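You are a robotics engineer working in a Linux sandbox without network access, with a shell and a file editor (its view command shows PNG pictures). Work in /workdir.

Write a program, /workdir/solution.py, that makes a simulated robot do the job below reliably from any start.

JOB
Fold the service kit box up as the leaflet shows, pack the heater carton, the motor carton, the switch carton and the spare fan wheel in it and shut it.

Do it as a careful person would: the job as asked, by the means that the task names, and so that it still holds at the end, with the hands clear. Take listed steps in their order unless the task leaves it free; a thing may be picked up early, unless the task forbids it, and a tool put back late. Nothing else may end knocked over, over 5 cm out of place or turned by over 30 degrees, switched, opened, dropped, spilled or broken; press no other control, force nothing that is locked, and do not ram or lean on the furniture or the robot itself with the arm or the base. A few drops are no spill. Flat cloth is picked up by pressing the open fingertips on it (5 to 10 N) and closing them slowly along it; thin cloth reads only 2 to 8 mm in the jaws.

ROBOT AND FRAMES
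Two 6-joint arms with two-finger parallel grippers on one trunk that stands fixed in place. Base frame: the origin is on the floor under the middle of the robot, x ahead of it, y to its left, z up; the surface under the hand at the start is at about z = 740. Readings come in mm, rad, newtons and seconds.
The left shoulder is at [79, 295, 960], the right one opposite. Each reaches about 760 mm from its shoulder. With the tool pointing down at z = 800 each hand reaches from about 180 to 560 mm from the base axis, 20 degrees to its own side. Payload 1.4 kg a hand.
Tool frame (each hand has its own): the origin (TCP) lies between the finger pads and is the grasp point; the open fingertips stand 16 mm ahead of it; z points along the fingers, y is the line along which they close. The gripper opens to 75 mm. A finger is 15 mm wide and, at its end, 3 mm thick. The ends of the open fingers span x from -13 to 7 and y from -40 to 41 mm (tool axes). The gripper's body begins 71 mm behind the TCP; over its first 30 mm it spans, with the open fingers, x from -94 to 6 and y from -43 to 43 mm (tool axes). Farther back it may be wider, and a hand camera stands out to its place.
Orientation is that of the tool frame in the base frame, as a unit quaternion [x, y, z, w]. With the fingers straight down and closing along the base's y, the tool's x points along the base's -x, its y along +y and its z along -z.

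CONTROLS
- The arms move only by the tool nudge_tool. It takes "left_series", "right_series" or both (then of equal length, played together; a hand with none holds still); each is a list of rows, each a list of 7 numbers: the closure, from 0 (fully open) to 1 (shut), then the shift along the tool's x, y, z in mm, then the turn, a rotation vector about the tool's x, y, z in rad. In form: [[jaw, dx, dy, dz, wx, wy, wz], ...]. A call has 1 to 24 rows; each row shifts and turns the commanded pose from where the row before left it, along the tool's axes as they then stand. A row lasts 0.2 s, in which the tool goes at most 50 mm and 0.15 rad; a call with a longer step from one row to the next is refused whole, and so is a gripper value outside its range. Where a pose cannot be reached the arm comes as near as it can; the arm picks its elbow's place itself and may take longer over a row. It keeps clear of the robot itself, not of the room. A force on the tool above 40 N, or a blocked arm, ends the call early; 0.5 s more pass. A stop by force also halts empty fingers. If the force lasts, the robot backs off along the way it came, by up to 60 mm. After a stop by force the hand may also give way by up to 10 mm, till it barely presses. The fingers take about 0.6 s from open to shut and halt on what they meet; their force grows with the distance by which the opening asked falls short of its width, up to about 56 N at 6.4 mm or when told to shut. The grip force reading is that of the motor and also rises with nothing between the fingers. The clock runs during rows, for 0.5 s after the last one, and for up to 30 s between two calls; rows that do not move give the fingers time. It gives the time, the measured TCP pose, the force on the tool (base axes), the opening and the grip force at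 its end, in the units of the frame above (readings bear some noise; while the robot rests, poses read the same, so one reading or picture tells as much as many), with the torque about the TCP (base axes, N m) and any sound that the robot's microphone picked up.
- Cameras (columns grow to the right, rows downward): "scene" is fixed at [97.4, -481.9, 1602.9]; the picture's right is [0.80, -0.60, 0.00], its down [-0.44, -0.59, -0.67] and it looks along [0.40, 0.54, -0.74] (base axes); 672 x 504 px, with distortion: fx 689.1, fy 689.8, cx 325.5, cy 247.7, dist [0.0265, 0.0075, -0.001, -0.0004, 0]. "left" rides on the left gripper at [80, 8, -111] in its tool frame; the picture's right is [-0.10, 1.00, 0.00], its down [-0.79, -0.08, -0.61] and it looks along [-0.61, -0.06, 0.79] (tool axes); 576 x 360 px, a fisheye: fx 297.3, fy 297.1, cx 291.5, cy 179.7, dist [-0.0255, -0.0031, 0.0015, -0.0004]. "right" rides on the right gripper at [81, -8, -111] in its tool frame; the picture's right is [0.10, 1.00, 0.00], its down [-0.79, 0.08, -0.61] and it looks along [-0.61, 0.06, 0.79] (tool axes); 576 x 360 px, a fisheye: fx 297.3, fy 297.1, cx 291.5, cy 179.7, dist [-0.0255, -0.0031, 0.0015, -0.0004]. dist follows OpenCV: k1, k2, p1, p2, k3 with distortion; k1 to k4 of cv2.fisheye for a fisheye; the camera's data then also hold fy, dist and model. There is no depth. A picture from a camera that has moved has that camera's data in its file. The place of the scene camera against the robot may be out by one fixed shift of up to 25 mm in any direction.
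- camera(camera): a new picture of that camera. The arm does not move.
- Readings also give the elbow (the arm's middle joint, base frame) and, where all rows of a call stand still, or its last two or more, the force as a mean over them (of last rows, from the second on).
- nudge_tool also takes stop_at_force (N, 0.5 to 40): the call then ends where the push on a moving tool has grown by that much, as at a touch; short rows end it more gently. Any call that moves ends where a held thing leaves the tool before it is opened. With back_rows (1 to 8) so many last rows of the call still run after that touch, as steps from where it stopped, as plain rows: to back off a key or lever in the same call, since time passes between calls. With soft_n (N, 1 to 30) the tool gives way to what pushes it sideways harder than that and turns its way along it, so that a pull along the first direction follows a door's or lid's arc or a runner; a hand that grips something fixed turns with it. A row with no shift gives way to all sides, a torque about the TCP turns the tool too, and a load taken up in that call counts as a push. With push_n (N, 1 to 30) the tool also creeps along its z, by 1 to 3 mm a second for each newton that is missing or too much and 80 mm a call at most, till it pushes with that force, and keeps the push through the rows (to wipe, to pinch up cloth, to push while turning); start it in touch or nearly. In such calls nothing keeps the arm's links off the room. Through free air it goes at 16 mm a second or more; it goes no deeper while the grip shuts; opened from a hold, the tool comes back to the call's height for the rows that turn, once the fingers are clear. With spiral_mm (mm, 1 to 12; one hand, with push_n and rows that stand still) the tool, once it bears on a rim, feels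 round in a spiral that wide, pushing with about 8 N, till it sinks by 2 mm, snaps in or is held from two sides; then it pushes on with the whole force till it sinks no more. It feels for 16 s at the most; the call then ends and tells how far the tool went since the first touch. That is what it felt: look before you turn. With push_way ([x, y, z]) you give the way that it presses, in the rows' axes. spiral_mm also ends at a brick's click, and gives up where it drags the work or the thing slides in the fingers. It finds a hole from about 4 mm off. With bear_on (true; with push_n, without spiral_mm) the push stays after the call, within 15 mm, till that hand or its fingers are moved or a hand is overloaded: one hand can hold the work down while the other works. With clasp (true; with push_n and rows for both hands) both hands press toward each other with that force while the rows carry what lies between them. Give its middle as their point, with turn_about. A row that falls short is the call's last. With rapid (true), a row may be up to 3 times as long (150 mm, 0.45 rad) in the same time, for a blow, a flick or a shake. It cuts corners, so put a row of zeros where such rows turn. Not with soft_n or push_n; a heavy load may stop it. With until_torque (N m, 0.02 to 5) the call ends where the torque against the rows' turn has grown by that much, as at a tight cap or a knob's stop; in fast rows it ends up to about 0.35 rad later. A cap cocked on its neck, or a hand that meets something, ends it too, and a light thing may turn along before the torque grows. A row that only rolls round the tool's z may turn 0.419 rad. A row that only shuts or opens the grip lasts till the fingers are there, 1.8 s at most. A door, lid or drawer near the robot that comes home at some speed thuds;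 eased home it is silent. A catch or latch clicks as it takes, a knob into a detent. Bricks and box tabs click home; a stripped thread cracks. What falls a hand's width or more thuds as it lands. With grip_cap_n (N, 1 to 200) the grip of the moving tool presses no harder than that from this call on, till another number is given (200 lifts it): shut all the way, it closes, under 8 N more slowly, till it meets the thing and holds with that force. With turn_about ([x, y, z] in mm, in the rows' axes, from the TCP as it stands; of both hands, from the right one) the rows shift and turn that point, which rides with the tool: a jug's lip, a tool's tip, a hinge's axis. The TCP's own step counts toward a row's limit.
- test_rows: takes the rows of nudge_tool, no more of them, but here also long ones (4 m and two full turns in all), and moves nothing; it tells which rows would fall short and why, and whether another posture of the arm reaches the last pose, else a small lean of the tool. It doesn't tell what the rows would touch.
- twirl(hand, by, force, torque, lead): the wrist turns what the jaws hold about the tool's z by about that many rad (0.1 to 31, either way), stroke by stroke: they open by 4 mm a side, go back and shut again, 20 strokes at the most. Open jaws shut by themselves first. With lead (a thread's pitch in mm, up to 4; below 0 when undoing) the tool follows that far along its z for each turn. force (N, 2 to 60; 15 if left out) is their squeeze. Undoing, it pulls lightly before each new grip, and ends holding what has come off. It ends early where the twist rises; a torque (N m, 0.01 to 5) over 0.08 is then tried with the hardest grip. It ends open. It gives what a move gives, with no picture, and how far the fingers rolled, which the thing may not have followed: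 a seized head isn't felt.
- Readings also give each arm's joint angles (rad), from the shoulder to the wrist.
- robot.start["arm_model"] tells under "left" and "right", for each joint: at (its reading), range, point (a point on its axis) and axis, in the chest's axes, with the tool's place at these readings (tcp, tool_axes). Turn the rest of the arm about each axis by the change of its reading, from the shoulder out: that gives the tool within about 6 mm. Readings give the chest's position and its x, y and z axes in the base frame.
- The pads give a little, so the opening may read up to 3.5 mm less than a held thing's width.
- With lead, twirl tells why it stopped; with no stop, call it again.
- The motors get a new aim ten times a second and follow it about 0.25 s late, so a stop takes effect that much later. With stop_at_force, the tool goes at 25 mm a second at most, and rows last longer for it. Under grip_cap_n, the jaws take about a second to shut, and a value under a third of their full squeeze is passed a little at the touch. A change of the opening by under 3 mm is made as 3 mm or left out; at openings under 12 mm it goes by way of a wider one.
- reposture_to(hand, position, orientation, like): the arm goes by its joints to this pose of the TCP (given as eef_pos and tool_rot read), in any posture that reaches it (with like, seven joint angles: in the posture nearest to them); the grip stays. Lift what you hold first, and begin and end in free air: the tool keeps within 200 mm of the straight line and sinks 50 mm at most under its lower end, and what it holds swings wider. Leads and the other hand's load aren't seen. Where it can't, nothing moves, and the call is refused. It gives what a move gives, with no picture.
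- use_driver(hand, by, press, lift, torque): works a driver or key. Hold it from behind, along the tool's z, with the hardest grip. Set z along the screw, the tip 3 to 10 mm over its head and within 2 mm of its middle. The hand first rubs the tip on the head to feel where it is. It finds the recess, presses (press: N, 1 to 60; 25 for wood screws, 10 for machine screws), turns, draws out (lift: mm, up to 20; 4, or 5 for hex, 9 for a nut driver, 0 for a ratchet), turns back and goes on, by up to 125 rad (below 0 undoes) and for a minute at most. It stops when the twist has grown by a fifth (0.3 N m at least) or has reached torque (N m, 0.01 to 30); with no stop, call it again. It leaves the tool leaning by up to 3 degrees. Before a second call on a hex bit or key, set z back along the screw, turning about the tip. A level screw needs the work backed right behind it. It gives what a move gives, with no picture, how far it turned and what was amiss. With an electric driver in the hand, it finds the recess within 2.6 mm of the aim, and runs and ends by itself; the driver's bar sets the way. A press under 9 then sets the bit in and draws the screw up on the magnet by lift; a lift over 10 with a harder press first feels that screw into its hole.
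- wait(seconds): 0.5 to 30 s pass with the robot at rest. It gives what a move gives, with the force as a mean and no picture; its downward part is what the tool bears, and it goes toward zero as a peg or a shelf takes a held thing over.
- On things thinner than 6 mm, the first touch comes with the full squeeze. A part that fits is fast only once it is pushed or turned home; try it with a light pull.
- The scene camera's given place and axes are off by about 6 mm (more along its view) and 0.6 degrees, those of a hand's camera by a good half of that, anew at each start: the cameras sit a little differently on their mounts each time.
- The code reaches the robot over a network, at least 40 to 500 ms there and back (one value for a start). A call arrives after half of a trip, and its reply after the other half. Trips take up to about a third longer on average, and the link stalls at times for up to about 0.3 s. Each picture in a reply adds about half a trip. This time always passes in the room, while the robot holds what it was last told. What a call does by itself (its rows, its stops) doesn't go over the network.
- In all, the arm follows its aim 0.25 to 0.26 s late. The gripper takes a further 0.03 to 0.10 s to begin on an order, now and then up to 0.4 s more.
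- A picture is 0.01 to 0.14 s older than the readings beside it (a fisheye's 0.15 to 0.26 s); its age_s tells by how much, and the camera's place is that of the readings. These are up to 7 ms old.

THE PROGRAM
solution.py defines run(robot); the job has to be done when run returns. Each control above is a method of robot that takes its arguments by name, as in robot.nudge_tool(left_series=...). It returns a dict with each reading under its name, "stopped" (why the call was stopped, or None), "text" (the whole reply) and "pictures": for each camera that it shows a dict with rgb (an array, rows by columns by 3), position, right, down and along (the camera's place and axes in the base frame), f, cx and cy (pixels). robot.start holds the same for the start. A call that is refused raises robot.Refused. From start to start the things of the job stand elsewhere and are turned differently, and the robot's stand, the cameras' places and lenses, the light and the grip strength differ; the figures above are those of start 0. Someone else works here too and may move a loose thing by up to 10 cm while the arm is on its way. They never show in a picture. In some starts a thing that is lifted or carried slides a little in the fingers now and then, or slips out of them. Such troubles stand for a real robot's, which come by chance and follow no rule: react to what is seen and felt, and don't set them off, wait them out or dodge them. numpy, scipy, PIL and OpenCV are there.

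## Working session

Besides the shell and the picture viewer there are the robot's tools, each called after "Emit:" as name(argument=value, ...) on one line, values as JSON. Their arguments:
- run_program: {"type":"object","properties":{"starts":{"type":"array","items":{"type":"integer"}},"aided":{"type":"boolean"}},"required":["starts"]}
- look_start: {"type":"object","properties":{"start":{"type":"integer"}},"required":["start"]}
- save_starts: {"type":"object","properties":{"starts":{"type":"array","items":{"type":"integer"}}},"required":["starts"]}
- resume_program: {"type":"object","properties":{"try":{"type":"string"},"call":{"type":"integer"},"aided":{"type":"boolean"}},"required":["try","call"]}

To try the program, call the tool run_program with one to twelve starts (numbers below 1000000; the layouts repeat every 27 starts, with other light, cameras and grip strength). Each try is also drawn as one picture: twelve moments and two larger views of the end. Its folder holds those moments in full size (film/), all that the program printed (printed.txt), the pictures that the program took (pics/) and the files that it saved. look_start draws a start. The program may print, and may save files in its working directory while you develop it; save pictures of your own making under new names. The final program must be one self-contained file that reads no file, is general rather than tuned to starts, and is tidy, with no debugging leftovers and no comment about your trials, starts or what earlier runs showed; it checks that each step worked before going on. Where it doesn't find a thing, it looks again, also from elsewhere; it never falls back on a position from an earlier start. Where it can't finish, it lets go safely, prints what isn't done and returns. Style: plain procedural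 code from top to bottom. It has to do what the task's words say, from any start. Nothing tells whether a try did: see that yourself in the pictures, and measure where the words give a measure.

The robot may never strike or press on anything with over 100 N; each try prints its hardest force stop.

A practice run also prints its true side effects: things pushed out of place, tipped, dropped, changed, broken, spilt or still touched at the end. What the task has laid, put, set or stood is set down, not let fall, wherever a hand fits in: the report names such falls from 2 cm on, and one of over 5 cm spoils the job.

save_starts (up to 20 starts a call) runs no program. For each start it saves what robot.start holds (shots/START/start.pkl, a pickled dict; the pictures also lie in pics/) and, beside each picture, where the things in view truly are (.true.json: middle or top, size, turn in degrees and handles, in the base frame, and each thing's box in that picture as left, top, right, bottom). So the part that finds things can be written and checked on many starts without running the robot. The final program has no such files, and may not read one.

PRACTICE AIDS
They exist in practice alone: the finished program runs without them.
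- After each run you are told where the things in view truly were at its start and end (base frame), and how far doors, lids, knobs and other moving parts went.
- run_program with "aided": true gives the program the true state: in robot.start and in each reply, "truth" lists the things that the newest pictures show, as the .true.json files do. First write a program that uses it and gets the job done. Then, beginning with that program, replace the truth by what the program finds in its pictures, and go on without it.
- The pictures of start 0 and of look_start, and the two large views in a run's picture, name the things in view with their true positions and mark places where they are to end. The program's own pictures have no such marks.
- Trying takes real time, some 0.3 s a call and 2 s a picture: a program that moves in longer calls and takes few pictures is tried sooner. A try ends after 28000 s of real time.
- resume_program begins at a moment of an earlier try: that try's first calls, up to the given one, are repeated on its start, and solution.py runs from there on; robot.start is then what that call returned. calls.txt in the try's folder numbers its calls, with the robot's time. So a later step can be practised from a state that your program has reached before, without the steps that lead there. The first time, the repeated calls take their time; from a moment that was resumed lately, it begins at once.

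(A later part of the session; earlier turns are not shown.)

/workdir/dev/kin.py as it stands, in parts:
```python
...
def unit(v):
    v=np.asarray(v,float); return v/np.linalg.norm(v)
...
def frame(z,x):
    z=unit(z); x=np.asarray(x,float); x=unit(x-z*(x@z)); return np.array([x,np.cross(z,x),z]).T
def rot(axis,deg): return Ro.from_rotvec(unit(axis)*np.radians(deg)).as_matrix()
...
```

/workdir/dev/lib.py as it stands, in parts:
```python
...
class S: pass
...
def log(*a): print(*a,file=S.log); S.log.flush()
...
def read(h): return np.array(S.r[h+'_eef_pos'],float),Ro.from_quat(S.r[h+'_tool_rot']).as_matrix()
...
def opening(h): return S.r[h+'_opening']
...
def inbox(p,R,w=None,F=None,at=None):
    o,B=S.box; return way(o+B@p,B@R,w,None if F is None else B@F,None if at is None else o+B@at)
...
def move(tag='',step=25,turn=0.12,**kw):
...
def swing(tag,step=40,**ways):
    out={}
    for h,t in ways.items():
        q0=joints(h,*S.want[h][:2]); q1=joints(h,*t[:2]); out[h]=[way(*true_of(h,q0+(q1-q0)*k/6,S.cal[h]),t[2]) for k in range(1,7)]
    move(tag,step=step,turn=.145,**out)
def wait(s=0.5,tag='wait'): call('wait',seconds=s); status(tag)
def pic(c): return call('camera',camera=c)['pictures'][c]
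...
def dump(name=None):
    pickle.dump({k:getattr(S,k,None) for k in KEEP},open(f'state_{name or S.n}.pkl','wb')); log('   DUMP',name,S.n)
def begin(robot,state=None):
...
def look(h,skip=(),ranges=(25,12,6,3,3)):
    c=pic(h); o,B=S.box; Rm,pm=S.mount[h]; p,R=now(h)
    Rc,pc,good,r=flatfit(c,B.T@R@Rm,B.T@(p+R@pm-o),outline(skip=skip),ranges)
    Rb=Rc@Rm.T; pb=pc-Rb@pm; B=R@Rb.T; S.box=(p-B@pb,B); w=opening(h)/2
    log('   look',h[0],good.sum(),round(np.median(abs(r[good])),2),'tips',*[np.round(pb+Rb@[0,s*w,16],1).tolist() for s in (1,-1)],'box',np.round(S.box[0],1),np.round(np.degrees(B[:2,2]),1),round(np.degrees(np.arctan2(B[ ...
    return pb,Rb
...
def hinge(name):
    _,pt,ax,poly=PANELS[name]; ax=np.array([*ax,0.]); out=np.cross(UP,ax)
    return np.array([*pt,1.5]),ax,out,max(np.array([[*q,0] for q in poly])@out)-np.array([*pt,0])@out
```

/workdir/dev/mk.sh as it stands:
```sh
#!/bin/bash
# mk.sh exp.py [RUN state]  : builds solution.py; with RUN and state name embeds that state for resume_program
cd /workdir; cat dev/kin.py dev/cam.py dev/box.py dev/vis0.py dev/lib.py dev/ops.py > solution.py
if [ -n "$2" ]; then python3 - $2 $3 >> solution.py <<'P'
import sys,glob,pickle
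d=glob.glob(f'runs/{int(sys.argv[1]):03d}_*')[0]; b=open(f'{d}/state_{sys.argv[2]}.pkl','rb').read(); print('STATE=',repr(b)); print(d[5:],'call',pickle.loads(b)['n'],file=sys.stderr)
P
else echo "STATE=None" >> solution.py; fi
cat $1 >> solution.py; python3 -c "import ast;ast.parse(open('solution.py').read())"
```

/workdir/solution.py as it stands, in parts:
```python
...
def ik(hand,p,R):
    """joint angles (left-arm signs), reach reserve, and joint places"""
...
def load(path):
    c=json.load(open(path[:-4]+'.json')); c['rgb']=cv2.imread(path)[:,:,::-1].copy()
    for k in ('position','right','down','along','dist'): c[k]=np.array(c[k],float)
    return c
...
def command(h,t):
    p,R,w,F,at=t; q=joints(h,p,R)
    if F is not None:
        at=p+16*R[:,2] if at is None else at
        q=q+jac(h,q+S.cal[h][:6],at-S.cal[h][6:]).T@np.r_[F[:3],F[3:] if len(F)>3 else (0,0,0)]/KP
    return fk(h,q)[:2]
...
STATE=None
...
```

View /workdir/v/leaf.png

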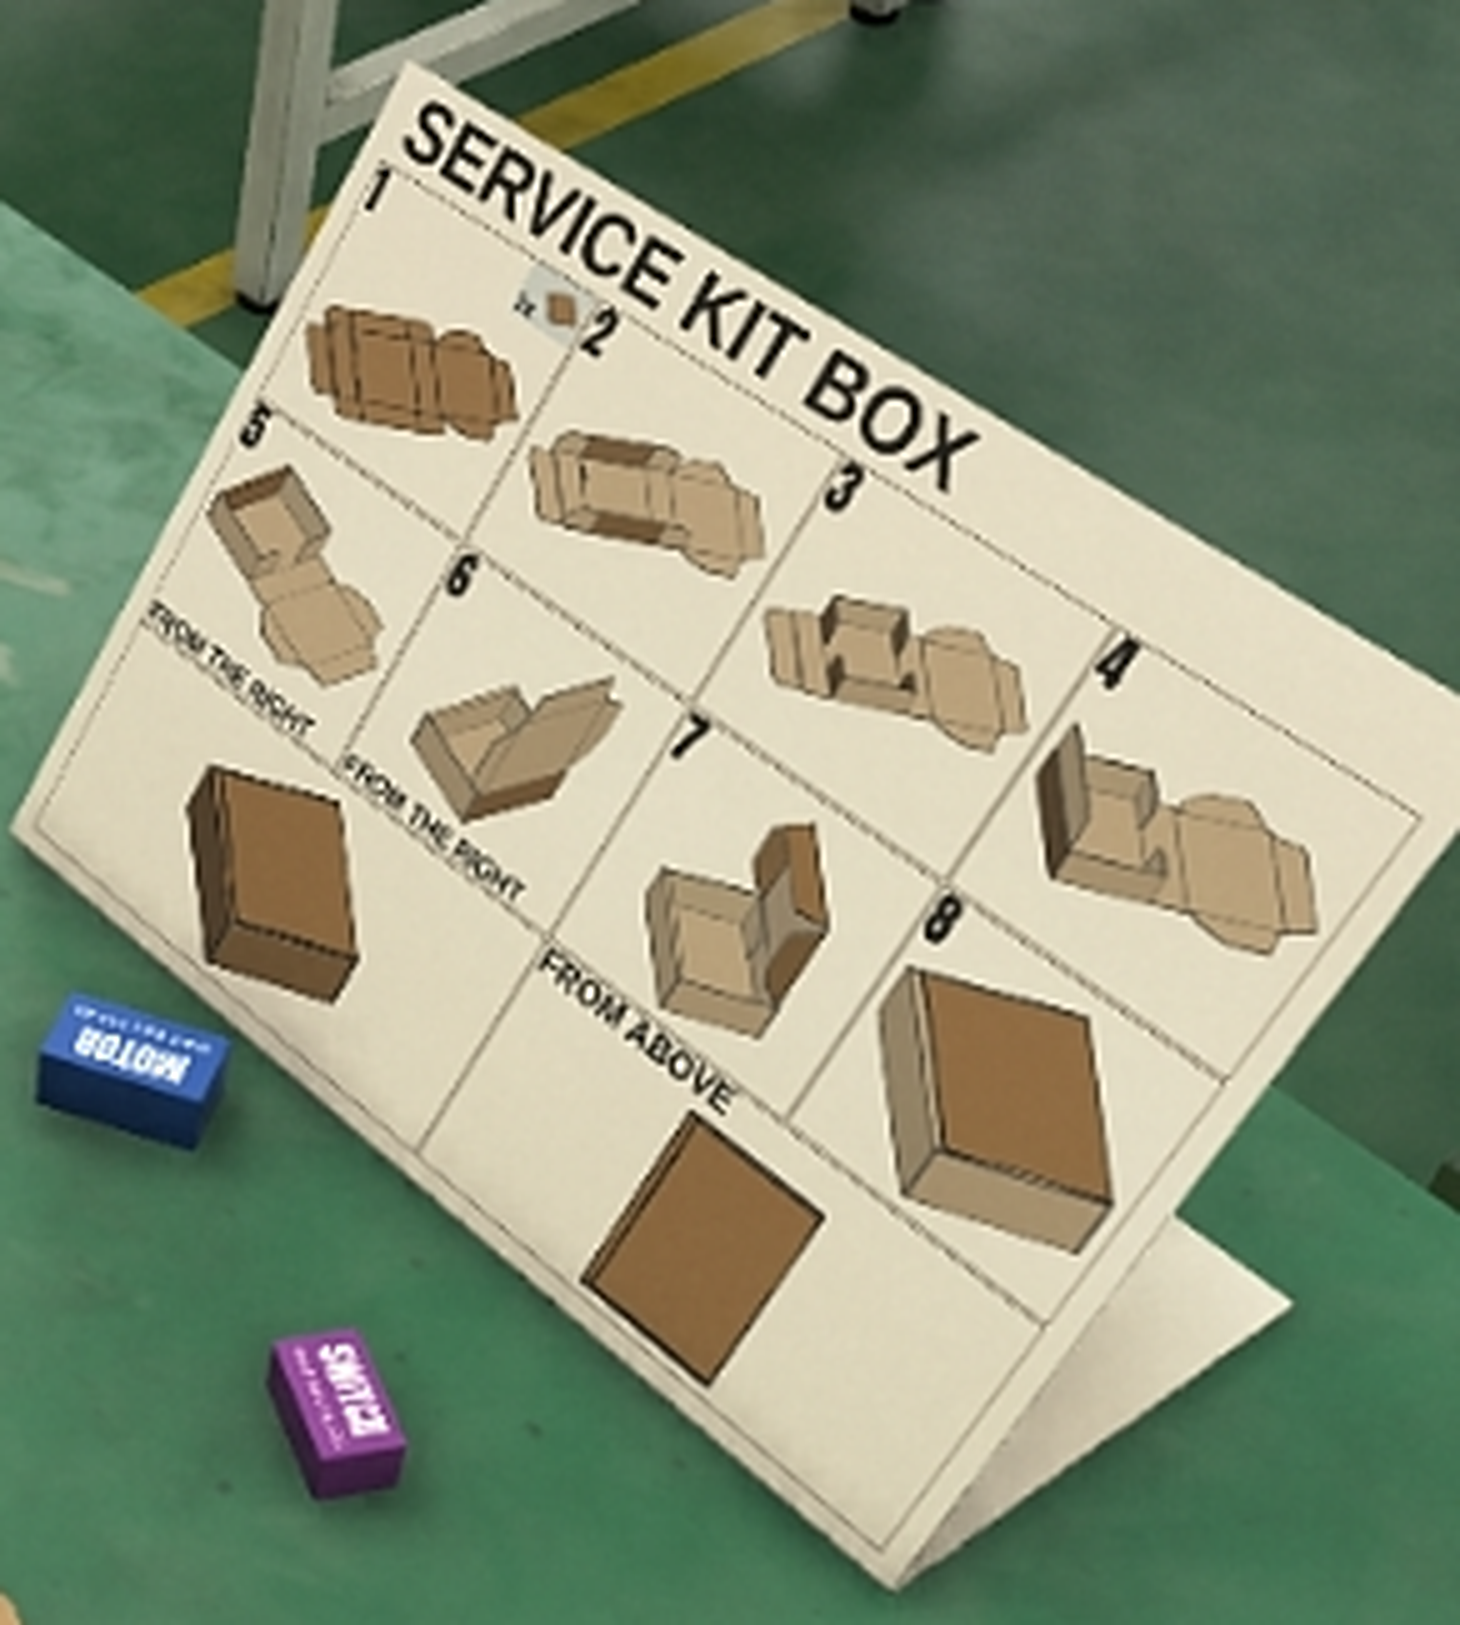

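```bash
cd /workdir; cat > dev/ops.py <<'E'
TRUE={'sideR':'right side','sideL':'left side','flap':'lid flap','wingR':'right lid wing','wingL':'left lid wing','fearR':'right front ear','fearL':'left front ear','bearR':'right back ear','bearL':'left back ear','front':'front wall','top':'wall top','inner':'inner wall','back':'back wall','lid':'lid'}
def tang(n): return S.truth[TRUE[n]]['now']
def scoop_pose(name,at,R0,a,tilt,w,P,dz=0,wc=None):
    """finger A's tip `a` inside the crease, the hand tilted about it"""
    c,ax,out,L=hinge(name); A=np.array([*at,3.+dz])-out*a; T=rot(ax,tilt+1e-9); R=T@R0
    return inbox(A+T@out*w/2-16*R[:,2],R,w if wc is None else wc,P*unit(-UP+.4*R[:,2]),A)
def scoop_shape(L,a,phi,up):
    """tilt and opening with the panel's edge `up` above finger B's tip"""
    f=np.radians(phi); v=np.array([a+L*np.cos(f)+1.5*np.sin(f),L*np.sin(f)-1.5*np.cos(f)-1.5]); d=np.linalg.norm(v)
    return np.degrees(np.arctan2(v[1],v[0])-np.arcsin(up/d)),np.sqrt(d*d-up*up)
def fold_flat(h,name,at,lean,flip,skip):
    c,ax,out,L=hinge(name); R0=rot(out,lean)@frame(-UP,flip*ax); S.show=(h,); a=69-L
    P=lambda *x,**k:scoop_pose(name,at,R0,*x,**k)
    swing('over',**{h:P(a,0,75,0,80)}); look(h,skip)
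    move('near',step=12,**{h:P(a,-3,75,0,18)}); look(h,skip)
    move('down',step=4,**{h:[P(a,-3,75,0,1),P(a,-4,75,20)]}); pb,Rb=look(h,skip)
    rest=0
    for it in range(3):
        a=(np.array([*at,0])-(pb+16*Rb[:,2]-out*opening(h)/2))@out; log('   a',a)
        up=max(0,L*np.sin(np.radians(rest))-1); t,w=scoop_shape(L,a,rest,up)
        move('close',step=2,grip_cap_n=12,**{h:[P(a,t-1,w+2,20,wc=w-15)]*3})
        fs=[f for f in np.arange(rest+4,91,2) if scoop_shape(L,a,f,up)[0]<30]
        for part in np.array_split(fs,2):
            ws=[]
            for f in part[1::2]:
                t,w=scoop_shape(L,a,f,up); ws.append(P(a,t,w,20,wc=w-20))
            move(f'f{f:.0f}',step=8,turn=.08,**{h:ws})
        pic(h)
        if it==2: break
        move('open',step=8,turn=.08,**{h:[P(a,t,w,20,wc=w),P(a,t-8,75,14),P(a,-1,75,14)]}); pb,Rb=look(h,skip)
        rest=tang(name)
    move('upright',step=5,turn=.06,**{h:[P(a,t/2,(w+a+8)/2,16,wc=0),P(a,0,a+8,12,wc=0)]}); pic(h)
    move('vice',step=3,grip_cap_n=30,**{h:[P(a,0,a+3,4,wc=0),P(1.5,0,3,0,3,wc=0)]}); pic(h)
    for f in (100,110,118):
        T=rot(ax,f-90); R=T@R0; H=np.array([*at,1.5])
        move(f'f{f}',step=5,turn=.05,**{h:inbox(H+T@UP*5-16*R[:,2],R,0,-UP*4)})
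    pic(h); wait(1)
    move('let go',step=5,turn=.06,**{h:[inbox(H+UP*8-16*R0[:,2],R0,0),inbox(H+UP*8-16*R0[:,2],R0,40),inbox(H+UP*8-16*R0[:,2],R0,50)]})
    move('up',**{h:inbox(H+UP*80-16*R0[:,2],R0,75)}); pic(h); wait(1)
E
cat > dev/e1.py <<'E'
def run(robot):
    begin(robot,STATE)
    fold_flat('left','sideL',(-86.5,-10),-20,-1,('sideL','fearL','bearL')); dump('sideL')
E
dev/mk.sh dev/e1.py 17 flat
```

```text
017_start5 call 31
```

Emit:
resume_program(try="017_start5", call=31, aided=true)

```text
start 5: the program ran to its end; ended at 118 s after 36 calls; force stops 0; side effects: none; picture: runs/018_start5/film.png
truly, at the start (base frame, mm): service kit box middle [423.0, 6.0, 741.0], turned 172.0 degrees; heater carton middle [442.0, 275.0, 753.0], turned 2.0 degrees; service kit box inside top [422.0, 4.0, 743.0], turned 172.0 degrees; motor carton middle [692.0, 149.0, 753.0], turned -20.0 degrees; switch carton middle [465.0, -357.0, 751.0], turned -180.0 degrees; spare fan wheel middle [513.0, -282.0, 748.0], turned -163.0 degrees; service kit box right side middle [312.0, 20.0, 741.0], turned to 0.0 degrees (shut 90.0, open 0.0); service kit box right front ear middle [325.0, 114.0, 741.0], turned to -0.0 degrees (shut 90.0, open 0.0); service kit box right lid wing middle [299.0, -165.0, 741.0], turned to 0.0 degrees (shut 90.0, open 0.0); service kit box right back ear middle [300.0, -72.0, 741.0], turned to 0.0 degrees (shut 90.0, open 0.0); service kit box lid middle [399.0, -175.0, 741.0], turned to -0.0 degrees (shut 90.0, open 0.0); service kit box back wall middle [410.0, -87.0, 741.0], turned to -0.0 degrees (shut 90.0, open 0.0); service kit box front wall middle [435.0, 99.0, 741.0], turned to -0.0 degrees (shut 90.0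, open 0.0); service kit box wall top middle [439.0, 126.0, 741.0], turned to -0.0 degrees (shut 90.0, open 0.0); service kit box lid flap middle [388.0, -258.0, 741.0], turned to 0.0 degrees (shut 90.0, open 0.0); service kit box inner wall middle [442.0, 153.0, 741.0], turned to -0.0 degrees (shut 90.0, open 0.0)
truly, at the end (base frame, mm): service kit box middle [410.0, 42.0, 742.0], turned 179.0 degrees; heater carton middle [442.0, 275.0, 753.0], turned 2.0 degrees; service kit box inside top [410.0, 41.0, 743.0], turned 179.0 degrees; motor carton middle [692.0, 149.0, 753.0], turned -20.0 degrees; switch carton middle [465.0, -357.0, 751.0], turned -180.0 degrees; spare fan wheel middle [513.0, -282.0, 748.0], turned -163.0 degrees; service kit box left side middle [521.0, 41.0, 742.0], turned to 0.0 degrees (shut 90.0, open 0.0); service kit box left front ear middle [523.0, 136.0, 742.0], turned to 0.1 degrees (shut 90.0, open 0.0); service kit box left back ear middle [520.0, -52.0, 742.0], turned to 0.1 degrees (shut 90.0, open 0.0); service kit box front wall middle [412.0, 136.0, 742.0], turned to 0.0 degrees (shut 90.0, open 0.0); service kit box back wall middle [409.0, -51.0, 742.0], turned to -0.0 degrees (shut 90.0, open 0.0); service kit box wall top middle [412.0, 164.0, 742.0], turned to -0.0 degrees (shut 90.0, open 0.0); service kit box inner wall middle [413.0, 192.0, 742.0], turned to -0.0 degrees (shut 90.0, open 0.0); service kit box left lid wing middle [508.0, -144.0, 742.0], turned to 0.0 degrees (shut 90.0, open 0.0); service kit box right side middle [299.0, 44.0, 742.0], turned to 0.0 degrees (shut 90.0, open 0.0); service kit box lid middle [408.0, -140.0, 742.0], turned to 0.0 degrees (shut 90.0, open 0.0)
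truly, parts that move: service kit box right side turns from 90 (shut) to 0 (open) degrees: 0 at the start, 0 to 0 on the way, 0 at the end; service kit box right front ear turns from 90 (shut) to 0 (open) degrees: -0 at the start, -0 to -0 on the way, 0 at the end; service kit box right lid wing turns from 90 (shut) to 0 (open) degrees: 0 at the start, 0 to 0 on the way, 0 at the end; service kit box right back ear turns from 90 (shut) to 0 (open) degrees: 0 at the start, 0 to 0 on the way, 0 at the end; service kit box lid turns from 90 (shut) to 0 (open) degrees: -0 at the start, -0 to -0 on the way, 0 at the end; service kit box back wall turns from 90 (shut) to 0 (open) degrees: -0 at the start, -0 to -0 on the way, -0 at the end; service kit box front wall turns from 90 (shut) to 0 (open) degrees: -0 at the start, -0 to -0 on the way, 0 at the end; service kit box wall top turns from 90 (shut) to 0 (open) degrees: -0 at the start, -0 to -0 on the way, -0 at the end
```

```bash
cd /workdir; cat runs/018*/log.txt
```

```text
#32 over l:[-103,-9,85] e[1,1,2] F[11,-5,0] o75 g0 | 411 39 742 y177 t0 
   look l 165 0.25 tips [-140.9, -9.9, 83.0] [-66.0, -9.8, 82.3] box [411.5  40.4 740.9] [0.9 0.1] 177.4
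#34 near l:[-104,-10,23] e[0,0,4] F[-1,0,1] o75 g0 |  
   look l 147 0.23 tips [-139.4, -10.2, 21.4] [-64.5, -10.2, 25.0] box [413.4  39.7 740.8] [0.7 0.2] 177.5
#37 down l:[-103,-10,0] e[1,1,0] F[1,0,20] o74 g0 |  
   look l 114 0.25 tips [-144.0, -9.1, 1.9] [-70.0, -10.3, 5.7] box [409.4  39.5 737.7] [0.8 0.1] 177.7
   a 16.528648009290833
#39 close l:[-108,-9,3] e[-4,1,3] F[-1,0,20] o62 g8 | 414 39 741 y177 t0 
#40 f22 l:[-102,-9,10] e[-1,1,0] F[-2,0,18] o45 g0 |  
#41 f42 l:[-97,-9,13] e[0,1,-4] F[1,-1,17] o42 g0 |  
#43 open l:[-118,-8,6] e[-10,2,4] F[6,-4,14] o73 g0 |  
   look l 121 0.24 tips [-153.2, -9.4, 7.5] [-80.0, -9.7, 4.8] box [411.2  38.4 738.7] [1.2 0.1] 177.6
   a 6.547778263123547
#45 close l:[-114,-9,3] e[-5,1,3] F[-4,0,19] o48 g9 | 415 39 742 y177 t0 
#46 f18 l:[-110,-9,8] e[-3,1,-1] F[0,-1,19] o37 g0 | 416 39 742 y177 t0 
#47 f36 l:[-105,-10,11] e[-1,0,-5] F[-1,0,16] o33 g0 |  
#49 open l:[-132,1,7] e[-13,10,4] F[7,-1,14] o75 g0 |  
   look l 120 0.26 tips [-164.0, 4.0, 7.8] [-89.2, 3.0, 4.2] box [416.4  41.5 739.8] [ 1.4 -0. ] 177.3
   a -2.6693701942087102
   MARGIN close left 0.0 [ 0.46  1.62  0.28  1.32 -0.35 -1.21]
#51 close l:[-115,3,2] e[-2,13,1] F[1,-1,19] o39 g10 | 417 39 742 y177 t0 
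#52 f14 l:[-109,3,6] e[3,12,-2] F[-2,1,18] o24 g0 | 418 39 742 y177 t0 
#53 f28 l:[-105,2,7] e[4,12,-6] F[1,1,15] o24 g0 |  
#55 upright l:[-99,2,4] e[-7,12,1] F[6,-2,10] o0 g22 | 420 39 742 y177 t0 
#57 vice l:[-90,-6,7] e[-4,4,1] F[-1,0,0] o0 g21 | 413 42 742 y178 t0 
#59 f100 l:[-87,-7,6] e[-1,3,-1] F[-4,2,4] o0 g22 | 412 42 741 y179 t0 
#60 f110 l:[-87,-7,5] e[-2,3,-1] F[-2,1,2] o0 g21 |  
#61 f118 l:[-85,-7,5] e[-1,3,-1] F[-4,2,3] o0 g21 |  
#63 wait l:[-85,-7,5] e[-1,2,-1] F[-2,0,2] o0 g21 |  
#64 let go l:[-87,-8,12] e[0,2,3] F[3,-1,1] o50 g0 | 410 42 742 y179 t0 
#65 up l:[-84,-9,77] e[2,1,-5] F[6,-3,-2] o75 g0 |  
#67 wait l:[-85,-9,77] e[2,1,-4] F[0,0,0] o75 g0 |  
   DUMP sideL 67
```

```bash
cd /workdir; cat dev/e_scoop1.py; cat runs/014*/log.txt | cut -c1-170 | tail -22; python3 dev/sheet.py 18 2 1 left 2:4
```

```text
def run(robot):
    setup(robot); h='right'; S.show=(h,); S.box=boxframe(); o,B=S.box
    out=np.array([0,1.,0]); ax=np.cross(out,UP)
    R0=frame(-UP,[1,0,0]); sg=np.sign(R0[:,1]@out)
    def pose(tipA,tilt,w,P=0):
        Rb=rot(ax,tilt)@R0; p,R=aim(h,tipA-Rb@[0,-sg*(w/2+1),16],Rb)
        return (*loaded(h,p,R,p+R@[0,-sg*w/2,16],-P*UP),1-w/75)
    A=lambda y,z:np.array([-30.,y,z])
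    go('over',**{h:pose(A(222,120),0,75)}); see(h)
    go('over',**{h:pose(A(222,25),-5,70)},step=12); see(h)
    go('over',**{h:pose(A(222,14),-5,70)},step=5); see(h)
    go('down',**{h:pose(A(222,6),-5,70,4)},step=4); see(h)
    go('down',**{h:pose(A(222,3),-4,70,12)},step=4); see(h)
    go('down',**{h:pose(A(222,3),-3,70,20)},step=4); see(h)
    go('close',**{h:pose(A(224,3),-3,60,20)},step=2,grip_cap_n=25); see(h)
    for t,w in ((-1,57),(1,54),(4,51),(8,50),(13,49),(19,48),(26,47),(33,46)):
        go(f't{t}',**{h:pose(A(284-w,3),t,w,20)},step=3,turn=.03); log('      grip',S.r[h+'_finger_force'])
        if t in(1,8,19,33): see(h,skip=('flap',))
    go('open',**{h:pose(A(230,3),33,75,10)},step=3); wait(2); pic(h)
    go('up',**{h:pose(A(230,60),20,75)},step=10); wait(5); pic(h)
#16 t1 r:[416,-257,758] e[11,9,38] F[-2,-2,21] o57 | 423 3 742 y172 t0 lf=4
      grip 17.1
   see  40 0.21 tips [-27.5, 228.4, 3.0] [-26.9, 284.9, 3.9] z [-0.3  1. ] off [ 1.5 -1.5 -2.8] [-1.7  2.2  2. ]
#18 t4 r:[416,-257,759] e[8,6,40] F[-3,-2,20] o54 | 423 3 742 y172 t0 lf=8
      grip 17.6
#19 t8 r:[417,-256,762] e[7,2,42] F[1,-3,21] o52 | 423 4 742 y172 t0 lf=12
      grip 12.1
   see  41 0.22 tips [-28.4, 233.5, 1.8] [-28.3, 285.3, 7.5] z [0.5 6.3] off [ 2.1 -1.6 -2.4] [-1.8  1.3 -0.9]
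#21 t13 r:[418,-255,764] e[4,-4,42] F[-2,-2,21] o50 | 423 4 742 y172 t0 lf=19
      grip 9.9
#22 t19 r:[418,-251,767] e[0,-9,47] F[-3,-1,20] o50 | 423 4 742 y172 t0 lf=27
      grip 6.2
   see  44 0.22 tips [-28.6, 235.0, 1.7] [-28.5, 282.3, 17.3] z [-0.2 17.9] off [ 2.1 -2.2 -2.4] [-2.5  0.2 -2.6]
#24 t26 r:[420,-248,770] e[-4,-17,53] F[-2,-3,20] o48 | 423 4 742 y172 t0 lf=35
      grip 4.0
#25 t33 r:[421,-244,772] e[-8,-21,61] F[-3,-2,20] o46 | 423 4 742 y172 t0 lf=13
      grip 0.0
   see  42 0.22 tips [-27.7, 236.6, 3.0] [-27.7, 275.4, 27.7] z [ 0.5 30.7] off [ 2.  -2.  -2.4] [-4.7 -1.2 -3.6]
#27 open r:[420,-254,783] e[-5,-16,32] F[-1,-1,9] o74 | 423 4 742 y172 t0 lf=13
#28 wait r:[420,-254,783] e[-5,-16,32] F[0,-1,9] o74 | 423 4 742 y172 t0 lf=13
#30 up r:[422,-253,829] e[1,2,-3] F[2,1,0] o75 | 423 6 742 y172 t0 lf=13
#31 wait r:[422,-253,829] e[1,2,-3] F[2,0,0] o75 | 423 6 742 y172 t0 lf=13
2 (360, 1152, 3)
```

View /workdir/v/s.png

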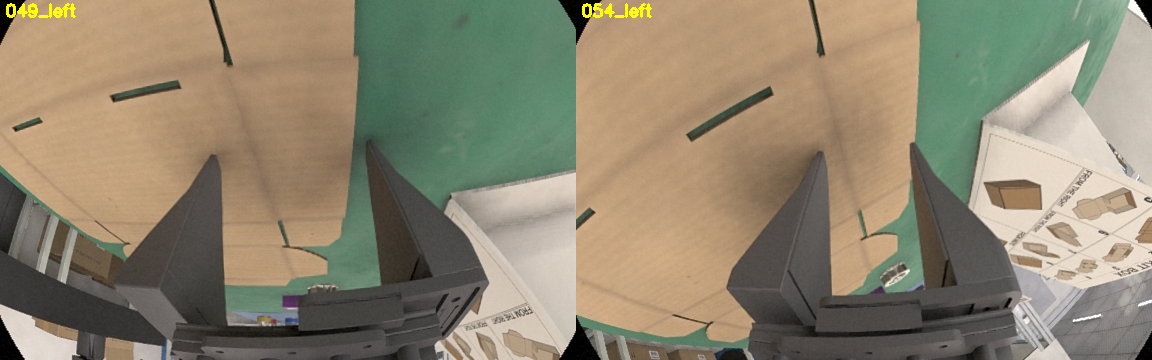

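```bash
cd /workdir; cat > dev/e1.py <<'E'
def trial(h,name,at,lean,flip,skip,G,t0,Pn,first=False):
    c,ax,out,L=hinge(name); R0=rot(out,lean)@frame(-UP,flip*ax); S.show=(h,); a=69-L
    P=lambda *x,**k:scoop_pose(name,at,R0,*x,**k)
    log('=== lean',lean,'G',G,'t0',t0,'P',Pn)
    if first: swing('over',**{h:P(a,0,75,0,80)}); look(h,skip)
    move('near',step=12,**{h:P(a,t0,75,0,14)}); look(h,skip)
    move('down',step=4,**{h:[P(a,t0,75,0,1),P(a,t0,75,Pn)]})
    a=18;w=a+L
    move('close',step=2,grip_cap_n=G,**{h:[P(a,t0,w,Pn,wc=40)]*5})
    move('t4',step=4,turn=.04,**{h:P(a,4,w,Pn,wc=40)})
    move('t14',step=4,turn=.04,**{h:P(a,14,w-2,Pn,wc=40)})
    wait(3)
    move('open',step=8,turn=.08,**{h:[P(a,0,w,Pn,wc=w),P(a,0,75,Pn),P(a,0,75,0,14)]})
def run(robot):
    begin(robot,STATE); sk=('sideL','fearL','bearL'); first=True
    for lean,G,t0,Pn in ((-20,25,-3,25),(-20,25,-7,25),(-20,15,-7,20),(-10,25,-5,25),(-10,15,-5,20)):
        trial('left','sideL',(-86.5,-10),lean,-1,sk,G,t0,Pn,first); first=False
E
dev/mk.sh dev/e1.py 17 flat
```

```text
017_start5 call 31
```

Emit:
resume_program(try="017_start5", call=31, aided=true)

```text
start 5: the program ran to its end; ended at 167 s after 45 calls; force stops 0; side effects: none; picture: runs/019_start5/film.png
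truly, at the start (base frame, mm): service kit box middle [423.0, 6.0, 741.0], turned 172.0 degrees; heater carton middle [442.0, 275.0, 753.0], turned 2.0 degrees; service kit box inside top [422.0, 4.0, 743.0], turned 172.0 degrees; motor carton middle [692.0, 149.0, 753.0], turned -20.0 degrees; switch carton middle [465.0, -357.0, 751.0], turned -180.0 degrees; spare fan wheel middle [513.0, -282.0, 748.0], turned -163.0 degrees; service kit box right side middle [312.0, 20.0, 741.0], turned to 0.0 degrees (shut 90.0, open 0.0); service kit box right front ear middle [325.0, 114.0, 741.0], turned to -0.0 degrees (shut 90.0, open 0.0); service kit box right lid wing middle [299.0, -165.0, 741.0], turned to 0.0 degrees (shut 90.0, open 0.0); service kit box right back ear middle [300.0, -72.0, 741.0], turned to 0.0 degrees (shut 90.0, open 0.0); service kit box lid middle [399.0, -175.0, 741.0], turned to -0.0 degrees (shut 90.0, open 0.0); service kit box back wall middle [410.0, -87.0, 741.0], turned to -0.0 degrees (shut 90.0, open 0.0); service kit box front wall middle [435.0, 99.0, 741.0], turned to -0.0 degrees (shut 90.0, open 0.0); service kit box wall top middle [439.0, 126.0, 741.0], turned to -0.0 degrees (shut 90.0, open 0.0); service kit box lid flap middle [388.0, -258.0, 741.0], turned to 0.0 degrees (shut 90.0, open 0.0); service kit box inner wall middle [442.0, 153.0, 741.0], turned to -0.0 degrees (shut 90.0, open 0.0)
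truly, at the end (base frame, mm): service kit box middle [383.0, 40.0, 742.0], turned -175.0 degrees; heater carton middle [442.0, 275.0, 753.0], turned 2.0 degrees; service kit box inside top [383.0, 38.0, 743.0], turned -175.0 degrees; motor carton middle [692.0, 149.0, 753.0], turned -20.0 degrees; switch carton middle [465.0, -357.0, 751.0], turned -180.0 degrees; spare fan wheel middle [513.0, -282.0, 748.0], turned -163.0 degrees; service kit box left side middle [493.0, 50.0, 747.0], turned to 12.8 degrees (shut 90.0, open 0.0); service kit box left front ear middle [484.0, 145.0, 747.0], turned to 0.0 degrees (shut 90.0, open 0.0); service kit box left back ear middle [501.0, -43.0, 747.0], turned to 0.0 degrees (shut 90.0, open 0.0); service kit box front wall middle [374.0, 134.0, 742.0], turned to 0.0 degrees (shut 90.0, open 0.0); service kit box wall top middle [372.0, 161.0, 742.0], turned to -0.0 degrees (shut 90.0, open 0.0); service kit box back wall middle [391.0, -53.0, 742.0], turned to -0.0 degrees (shut 90.0, open 0.0); service kit box inner wall middle [369.0, 189.0, 742.0], turned to -0.0 degrees (shut 90.0, open 0.0); service kit box left lid wing middle [499.0, -135.0, 742.0], turned to 0.1 degrees (shut 90.0, open 0.0); service kit box right side middle [272.0, 30.0, 742.0], turned to 0.0 degrees (shut 90.0, open 0.0); service kit box right front ear middle [264.0, 125.0, 742.0], turned to 0.0 degrees (shut 90.0, open 0.0)
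truly, parts that move: service kit box right side turns from 90 (shut) to 0 (open) degrees: 0 at the start, 0 to 0 on the way, 0 at the end; service kit box right front ear turns from 90 (shut) to 0 (open) degrees: -0 at the start, -0 to -0 on the way, 0 at the end; service kit box right lid wing turns from 90 (shut) to 0 (open) degrees: 0 at the start, 0 to 0 on the way, 0 at the end; service kit box right back ear turns from 90 (shut) to 0 (open) degrees: 0 at the start, 0 to 0 on the way, 0 at the end; service kit box lid turns from 90 (shut) to 0 (open) degrees: -0 at the start, -0 to -0 on the way, -0 at the end; service kit box back wall turns from 90 (shut) to 0 (open) degrees: -0 at the start, -0 to -0 on the way, -0 at the end; service kit box front wall turns from 90 (shut) to 0 (open) degrees: -0 at the start, -0 to -0 on the way, 0 at the end; service kit box wall top turns from 90 (shut) to 0 (open) degrees: -0 at the start, -0 to -0 on the way, -0 at the end
```

```bash
cd /workdir; grep -v "near\|look" runs/019*/log.txt
```

```text
=== lean -20 G 25 t0 -3 P 25
#32 over l:[-104,-10,85] e[0,0,2] F[7,-3,0] o75 g0 | 411 39 742 y177 t0 
#37 down l:[-103,-9,-1] e[1,1,-2] F[6,-3,25] o74 g0 | 411 39 741 y177 t0 
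#38 close l:[-111,-9,0] e[-9,1,-1] F[4,-3,23] o48 g13 | 413 39 742 y177 t0 ls=2
#39 t4 l:[-112,-9,2] e[-10,1,-3] F[-2,-2,22] o43 g17 | 413 39 741 y177 t0 ls=9
#40 t14 l:[-109,-9,6] e[-9,1,-5] F[-1,0,21] o43 g16 |  ls=19
#41 wait l:[-109,-9,6] e[-9,1,-5] F[-2,-1,20] o43 g17 |  
#42 open l:[-107,-13,14] e[-1,-3,-3] F[-10,4,-2] o75 g0 | 401 38 742 y-180 t0 ls=4
=== lean -20 G 25 t0 -7 P 25
#46 down l:[-117,-2,6] e[-12,8,8] F[9,-4,25] o74 g0 |  
#47 close l:[-122,1,5] e[-19,11,6] F[2,-2,25] o47 g20 | 406 38 742 y180 t0 
#48 t4 l:[-121,-1,8] e[-18,9,3] F[-3,0,22] o43 g18 | 406 38 741 y180 t0 ls=14
#49 t14 l:[-117,-2,12] e[-16,8,0] F[-3,1,19] o43 g18 |  ls=25
#50 wait l:[-117,-1,11] e[-16,8,0] F[-1,-1,20] o43 g18 |  
#51 open l:[-105,-12,14] e[1,-2,-3] F[2,0,-1] o75 g0 | 388 40 742 y-176 t0 ls=7
=== lean -20 G 15 t0 -7 P 20
#54 down l:[-109,-6,0] e[-5,4,1] F[7,-3,19] o74 g0 |  
#55 close l:[-114,-3,-2] e[-12,7,-1] F[-4,1,18] o48 g9 | 393 40 742 y-177 t0 
#56 t4 l:[-114,-4,2] e[-11,6,-3] F[-2,1,17] o47 g10 | 393 40 741 y-177 t0 ls=17
#57 t14 l:[-111,-4,6] e[-11,6,-5] F[-2,-1,14] o46 g11 |  ls=28
#58 wait l:[-111,-4,6] e[-11,6,-5] F[-2,1,14] o46 g11 |  
#59 open l:[-107,-11,14] e[0,-1,-3] F[-8,4,-1] o75 g0 | 385 41 742 y-176 t0 ls=10
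=== lean -10 G 25 t0 -5 P 25
#63 down l:[-105,-12,-3] e[-2,-1,-3] F[8,-2,24] o74 g0 |  
#64 close l:[-112,-11,-3] e[-10,0,-3] F[4,-3,23] o46 g10 | 387 40 742 y-176 t0 ls=12
#65 t4 l:[-111,-8,1] e[-9,1,-5] F[-1,-1,22] o45 g21 | 387 40 741 y-176 t0 ls=21
#66 t14 l:[-109,-9,5] e[-9,1,-6] F[-1,-1,21] o44 g22 |  ls=31
#67 wait l:[-109,-9,5] e[-9,1,-6] F[-1,1,20] o44 g21 |  
#68 open l:[-106,-12,13] e[0,-2,-4] F[-6,4,-1] o75 g0 | 383 40 742 y-175 t0 ls=11
=== lean -10 G 15 t0 -5 P 20
#71 down l:[-104,-10,-1] e[-1,1,-1] F[6,-1,20] o74 g0 |  
#72 close l:[-110,-8,-2] e[-7,2,-2] F[-4,2,19] o55 g8 | 386 41 741 y-175 t0 
#73 t4 l:[-112,-7,2] e[-10,3,-3] F[0,0,17] o46 g8 |  ls=21
#74 t14 l:[-110,-8,6] e[-10,2,-5] F[-3,2,15] o45 g12 |  ls=30
#75 wait l:[-110,-8,6] e[-10,2,-5] F[-2,0,16] o45 g12 |  
#76 open l:[-105,-13,13] e[1,-3,-4] F[-9,6,-2] o75 g0 | 383 40 742 y-175 t0 ls=13
```

```bash
cd /workdir; python3 - <<'E'
s=open('dev/ops.py').read()
i=s.index('def fold_flat')
s=s[:i]+'''def fold_flat(h,name,at,lean,flip,skip):
    c,ax,out,L=hinge(name); R0=rot(out,lean)@frame(-UP,flip*ax); S.show=(h,); a=69-L
    P=lambda *x,**k:scoop_pose(name,at,R0,*x,**k)
    swing('over',**{h:P(a,0,75,0,80)}); look(h,skip)
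    move('near',step=12,**{h:P(8,-4,64,0,16)}); look(h,skip)
    move('down',step=4,**{h:[P(8,-4,64,0,1),P(8,-4,64,22)]})
    move('close',step=2,grip_cap_n=20,**{h:[P(4,-4,L+4,22,wc=L-6)]*4})
    move('t4',step=4,turn=.04,**{h:P(2,4,L+2,22,wc=L-7)})
    move('t30',step=6,turn=.06,**{h:[P(2,t,L+2,22,wc=L-7) for t in (12,21,30)]})
    move('open',step=8,turn=.08,**{h:[P(2,30,L+2,5,wc=L-3),P(2,30,L+2,0,4,wc=L+8),P(12,15,75,0,12),P(a,0,75,0,14)]})
    for it in range(2):
        look(h,skip); rest=tang(name); a=70-L*np.cos(np.radians(rest))
        up=max(0,L*np.sin(np.radians(rest))-1); t,w=scoop_shape(L,a,rest,up)
        move('down',step=4,**{h:[P(a,t+1,75,0,1),P(a,t+1,75,25)]})
        move('close',step=2,grip_cap_n=9,**{h:[P(a,t+1,w,25,wc=w-15)]*4})
        fs=[f for f in np.arange(rest+4,91,2) if scoop_shape(L,a,f,up)[0]<(30,18)[it]]
        for part in np.array_split(fs,2):
            ws=[]
            for f in part[1::2]:
                t,w=scoop_shape(L,a,f,up); ws.append(P(a,t,w,25,wc=w-20))
            move(f'f{f:.0f}',step=6,turn=.06,**{h:ws})
        pic(h)
        if it==1: break
        move('open',step=8,turn=.08,**{h:[P(a,t,w,5,wc=w),P(a,t,w,0,4,wc=w+10),P(a+5,t/2,75,0,12),P(a+8,0,75,0,14)]})
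    move('upright',step=5,turn=.06,**{h:[P(a,t/2,(w+a+8)/2,16,wc=0),P(a,0,a+8,12,wc=0)]}); pic(h)
    move('vice',step=3,grip_cap_n=30,**{h:[P(a,0,a+3,4,wc=0),P(1.5,0,3,0,3,wc=0)]}); pic(h)
    for f in (100,110,118):
        T=rot(ax,f-90); R=T@R0; H=np.array([*at,1.5])
        move(f'f{f}',step=5,turn=.05,**{h:inbox(H+T@UP*5-16*R[:,2],R,0,-UP*4)})
    pic(h); wait(1)
    move('let go',step=5,turn=.06,**{h:[inbox(H+UP*8-16*R0[:,2],R0,0),inbox(H+UP*8-16*R0[:,2],R0,40),inbox(H+UP*8-16*R0[:,2],R0,50)]})
    move('up',**{h:inbox(H+UP*80-16*R0[:,2],R0,75)}); pic(h); wait(1); wait(10)
'''
open('dev/ops.py','w').write(s)
E
cat > dev/e1.py <<'E'
def run(robot):
    begin(robot,STATE)
    fold_flat('left','sideL',(-86.5,-10),-20,-1,('sideL','fearL','bearL')); dump('sideL')
E
dev/mk.sh dev/e1.py 17 flat
```

```text
017_start5 call 31
```

Emit:
resume_program(try="017_start5", call=31, aided=true)

```text
start 5: the program crashed; ended at 98 s after 17 calls; force stops 0; side effects: svc box is still touched; picture: runs/020_start5/film.png
truly, at the start (base frame, mm): service kit box middle [423.0, 6.0, 741.0], turned 172.0 degrees; heater carton middle [442.0, 275.0, 753.0], turned 2.0 degrees; service kit box inside top [422.0, 4.0, 743.0], turned 172.0 degrees; motor carton middle [692.0, 149.0, 753.0], turned -20.0 degrees; switch carton middle [465.0, -357.0, 751.0], turned -180.0 degrees; spare fan wheel middle [513.0, -282.0, 748.0], turned -163.0 degrees; service kit box right side middle [312.0, 20.0, 741.0], turned to 0.0 degrees (shut 90.0, open 0.0); service kit box right front ear middle [325.0, 114.0, 741.0], turned to -0.0 degrees (shut 90.0, open 0.0); service kit box right lid wing middle [299.0, -165.0, 741.0], turned to 0.0 degrees (shut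 90.0, open 0.0); service kit box right back ear middle [300.0, -72.0, 741.0], turned to 0.0 degrees (shut 90.0, open 0.0); service kit box lid middle [399.0, -175.0, 741.0], turned to -0.0 degrees (shut 90.0, open 0.0); service kit box back wall middle [410.0, -87.0, 741.0], turned to -0.0 degrees (shut 90.0, open 0.0); service kit box front wall middle [435.0, 99.0, 741.0], turned to -0.0 degrees (shut 90.0, open 0.0); service kit box wall top middle [439.0, 126.0, 741.0], turned to -0.0 degrees (shut 90.0, open 0.0); service kit box lid flap middle [388.0, -258.0, 741.0], turned to 0.0 degrees (shut 90.0, open 0.0); service kit box inner wall middle [442.0, 153.0, 741.0], turned to -0.0 degrees (shut 90.0, open 0.0)
truly, at the end (base frame, mm): service kit box middle [408.0, 39.0, 742.0], turned 178.0 degrees; heater carton middle [442.0, 275.0, 753.0], turned 2.0 degrees; service kit box inside top [408.0, 37.0, 743.0], turned 178.0 degrees; motor carton middle [692.0, 149.0, 753.0], turned -20.0 degrees; switch carton middle [465.0, -357.0, 751.0], turned -180.0 degrees; spare fan wheel middle [513.0, -282.0, 748.0], turned -163.0 degrees; service kit box left side middle [517.0, 35.0, 750.0], turned to 20.7 degrees (shut 90.0, open 0.0); service kit box left front ear middle [521.0, 129.0, 750.0], turned to 0.0 degrees (shut 90.0, open 0.0); service kit box left back ear middle [514.0, -59.0, 750.0], turned to 0.0 degrees (shut 90.0, open 0.0); service kit box front wall middle [411.0, 132.0, 742.0], turned to 0.1 degrees (shut 90.0, open 0.0); service kit box wall top middle [412.0, 160.0, 742.0], turned to -0.0 degrees (shut 90.0, open 0.0); service kit box back wall middle [404.0, -55.0, 742.0], turned to 0.0 degrees (shut 90.0, open 0.0); service kit box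 inner wall middle [414.0, 188.0, 742.0], turned to -0.0 degrees (shut 90.0, open 0.0); service kit box left lid wing middle [501.0, -150.0, 742.0], turned to 0.0 degrees (shut 90.0, open 0.0); service kit box right side middle [297.0, 43.0, 742.0], turned to 0.1 degrees (shut 90.0, open 0.0); service kit box right front ear middle [301.0, 138.0, 742.0], turned to 0.0 degrees (shut 90.0, open 0.0)
truly, parts that move: service kit box right side turns from 90 (shut) to 0 (open) degrees: 0 at the start, 0 to 0.1 on the way, 0.1 at the end; service kit box right front ear turns from 90 (shut) to 0 (open) degrees: -0 at the start, -0 to -0 on the way, 0 at the end; service kit box right lid wing turns from 90 (shut) to 0 (open) degrees: 0 at the start, 0 to 0 on the way, 0 at the end; service kit box right back ear turns from 90 (shut) to 0 (open) degrees: 0 at the start, 0 to 0 on the way, 0 at the end; service kit box lid turns from 90 (shut) to 0 (open) degrees: -0 at the start, -0 to -0 on the way, -0 at the end; service kit box back wall turns from 90 (shut) to 0 (open) degrees: -0 at the start, -0 to -0 on the way, 0 at the end; service kit box front wall turns from 90 (shut) to 0 (open) degrees: -0 at the start, -0 to 0.1 on the way, 0.1 at the end; service kit box wall top turns from 90 (shut) to 0 (open) degrees: -0 at the start, -0 to -0 on the way, -0 at the end
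Traceback (most recent call last):
  File "solution.py", line 346, in run
    fold_flat('left','sideL',(-86.5,-10),-20,-1,('sideL','fearL','bearL')); dump('sideL')
    ~~~~~~~~~^^^^^^^^^^^^^^^^^^^^^^^^^^^^^^^^^^^^^^^^^^^^^^^^^^^^^^^^^^^^^
  File "solution.py", line 331, in fold_flat
    move(f'f{f:.0f}',step=6,turn=.06,**{h:ws})
    ~~~~^^^^^^^^^^^^^^^^^^^^^^^^^^^^^^^^^^^^^^
  File "solution.py", line 226, in move
    status(tag); dump(); raise RuntimeError('stopped')
                         ^^^^^^^^^^^^^^^^^^^^^^^^^^^^^
RuntimeError: stopped
```

```bash
cd /workdir; cat runs/020*/log.txt
```

```text
#32 over l:[-103,-9,85] e[1,1,2] F[11,-5,0] o75 g0 | 411 39 742 y177 t0 
   look l 168 0.25 tips [-141.1, -9.9, 83.0] [-66.2, -9.7, 82.3] box [411.4  40.4 740.9] [0.9 0.1] 177.4
#34 near l:[-110,-11,19] e[1,-1,2] F[5,-2,0] o64 g0 |  
   look l 139 0.23 tips [-139.2, -11.1, 16.1] [-75.5, -10.8, 20.4] box [413.5  40.1 741.1] [0.8 0.1] 177.4
#37 down l:[-109,-9,0] e[2,2,-1] F[5,-2,22] o63 g0 |  
#38 close l:[-112,-8,0] e[-3,2,-1] F[-5,0,20] o47 g17 | 415 39 742 y177 t0 
#39 t4 l:[-112,-8,3] e[-2,1,-2] F[-1,-1,21] o44 g16 | 415 39 741 y177 t0 ls=7
#40 t30 l:[-104,-9,10] e[2,0,-5] F[-1,0,18] o44 g16 |  ls=32
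#42 open l:[-103,-9,19] e[0,1,2] F[10,-3,1] o75 g0 | 412 39 742 y177 t0 ls=12
   look l 141 0.24 tips [-140.8, -9.0, 20.1] [-65.9, -9.3, 19.9] box [413.3  40.1 740.5] [0.9 0.1] 177.6
#45 down l:[-99,-8,1] e[3,2,-2] F[-2,-1,25] o75 g0 | 412 39 741 y177 t0 
#46 close l:[-97,-8,1] e[2,2,-2] F[2,-3,24] o70 g12 |  ls=13
#47 f34 l:[-93,-9,6] e[4,1,-4] F[-2,-1,23] o66 g6 |  ls=33
#48 f56 l:[-98,-8,16] e[-7,2,-2] F[3,-1,3] o45 g0 | 408 39 741 y178 t0 ls=21 STOP stopped in row 9 (left hand): the arm was blocked (hand on something outside); the commanded pose is now the measured one
   DUMP None 48
```

```bash
cd /workdir; tail -8 runs/020*/calls.txt | cut -c1-300; cat > /tmp/t.py <<'E'
import pickle,numpy as np,sys,glob
exec(open('/workdir/solution.py').read())
for run,st,P0 in ((20,48,25),(17,42,20)):
    d=pickle.load(open(glob.glob(f'/workdir/runs/{run:03d}_*/state_{st}.pkl')[0],'rb'))
    for k,v in d.items(): setattr(S,k,v)
    h='left'; t=S.want[h]; p,R=command(h,t); p0,R0=command(h,(*t[:3],None,None))
    print(run,np.round(p-p0),np.linalg.norm(p-p0),np.degrees(Ro.from_matrix(R@R0.T).magnitude()),np.round(ik(h,p,R)[0]-ik(h,p0,R0)[0],2),np.round(ik(h,p0,R0)[0],2),ik(h,p,R)[1])
    c,ax,out,L=hinge('sideL'); R0=rot(out,-20)@frame(-UP,-ax)
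    for tl in (0,15,30):
      for Pn in (22,25):
        t=scoop_pose('sideL',(-86.5,-10),R0,20,tl,60,Pn); p,R=command(h,t); p0,R1=command(h,(*t[:3],None,None))
        print('  ',tl,Pn,np.round(p-p0),round(np.linalg.norm(p-p0)),np.round(np.degrees(Ro.from_matrix(R@R1.T).magnitude())),np.round(ik(h,p,R)[0]-ik(h,p0,R1)[0],2))
E
python3 /tmp/t.py
```

```text
41 82.3 s nudge_tool
42 83.3 s nudge_tool
43 83.4 s camera
44 89.0 s nudge_tool
45 90.4 s nudge_tool
46 92.2 s nudge_tool
47 94.9 s nudge_tool
48 97.8 s nudge_tool
20 [-87.  44. -89.] 132.09898206548513 20.98701475540215 [ 0.01  0.13  0.07  0.16 -0.04  0.02] [ 0.56  0.74  1.8   0.01 -0.11 -1.16] 161.8037439690304
   0 22 [-36.  18. -75.] 85 8.0 [ 0.01  0.13  0.06 -0.04  0.03 -0.02]
   0 25 [-42.  21. -84.] 96 10.0 [ 0.01  0.14  0.07 -0.05  0.04 -0.02]
   15 22 [-60.  29. -74.] 100 14.0 [ 0.01  0.12  0.06  0.06 -0.    0.  ]
   15 25 [-69.  34. -83.] 113 16.0 [ 0.01  0.14  0.07  0.07 -0.    0.  ]
   30 22 [-78.  39. -82.] 120 19.0 [ 0.    0.12  0.06  0.15 -0.04  0.02]
   30 25 [-90.  45. -91.] 136 22.0 [ 0.01  0.13  0.07  0.17 -0.04  0.02]
17 [-106.   61.  -97.] 155.6176866402146 27.15922865647398 [ 0.    0.12  0.07  0.28 -0.05  0.04] [ 0.59  0.73  1.97 -0.28 -0.01 -1.18] 196.33655831779657
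   0 22 [-36.  19. -73.] 84 8.0 [ 0.01  0.13  0.06 -0.04  0.03 -0.02]
   0 25 [-42.  22. -83.] 95 10.0 [ 0.01  0.14  0.07 -0.04  0.04 -0.02]
   15 22 [-60.  30. -73.] 99 14.0 [ 0.01  0.12  0.06  0.06 -0.    0.  ]
   15 25 [-69.  34. -82.] 112 16.0 [ 0.01  0.14  0.07  0.07 -0.    0.  ]
   30 22 [-78.  40. -81.] 119 19.0 [ 0.    0.12  0.06  0.15 -0.04  0.02]
   30 25 [-89.  46. -89.] 134 22.0 [ 0.    0.13  0.07  0.17 -0.05  0.02]
```

```bash
cd /workdir; python3 - <<'E'
s=open('dev/ops.py').read()
s=s.replace("P(a,t+1,75,25)","P(a,t+1,75,20)").replace("grip_cap_n=9,**{h:[P(a,t+1,w,25,wc=w-15)]*4}","grip_cap_n=15,**{h:[P(a,t+1,w,20,wc=w-15)]*4}").replace("ws.append(P(a,t,w,25,wc=w-20))","ws.append(P(a,t,w,20,wc=w-20))").replace(",22,wc",",20,wc").replace("P(8,-4,64,22)","P(8,-4,64,20)")
open('dev/ops.py','w').write(s)
E
dev/mk.sh dev/e1.py 17 flat
```

```text
017_start5 call 31
```

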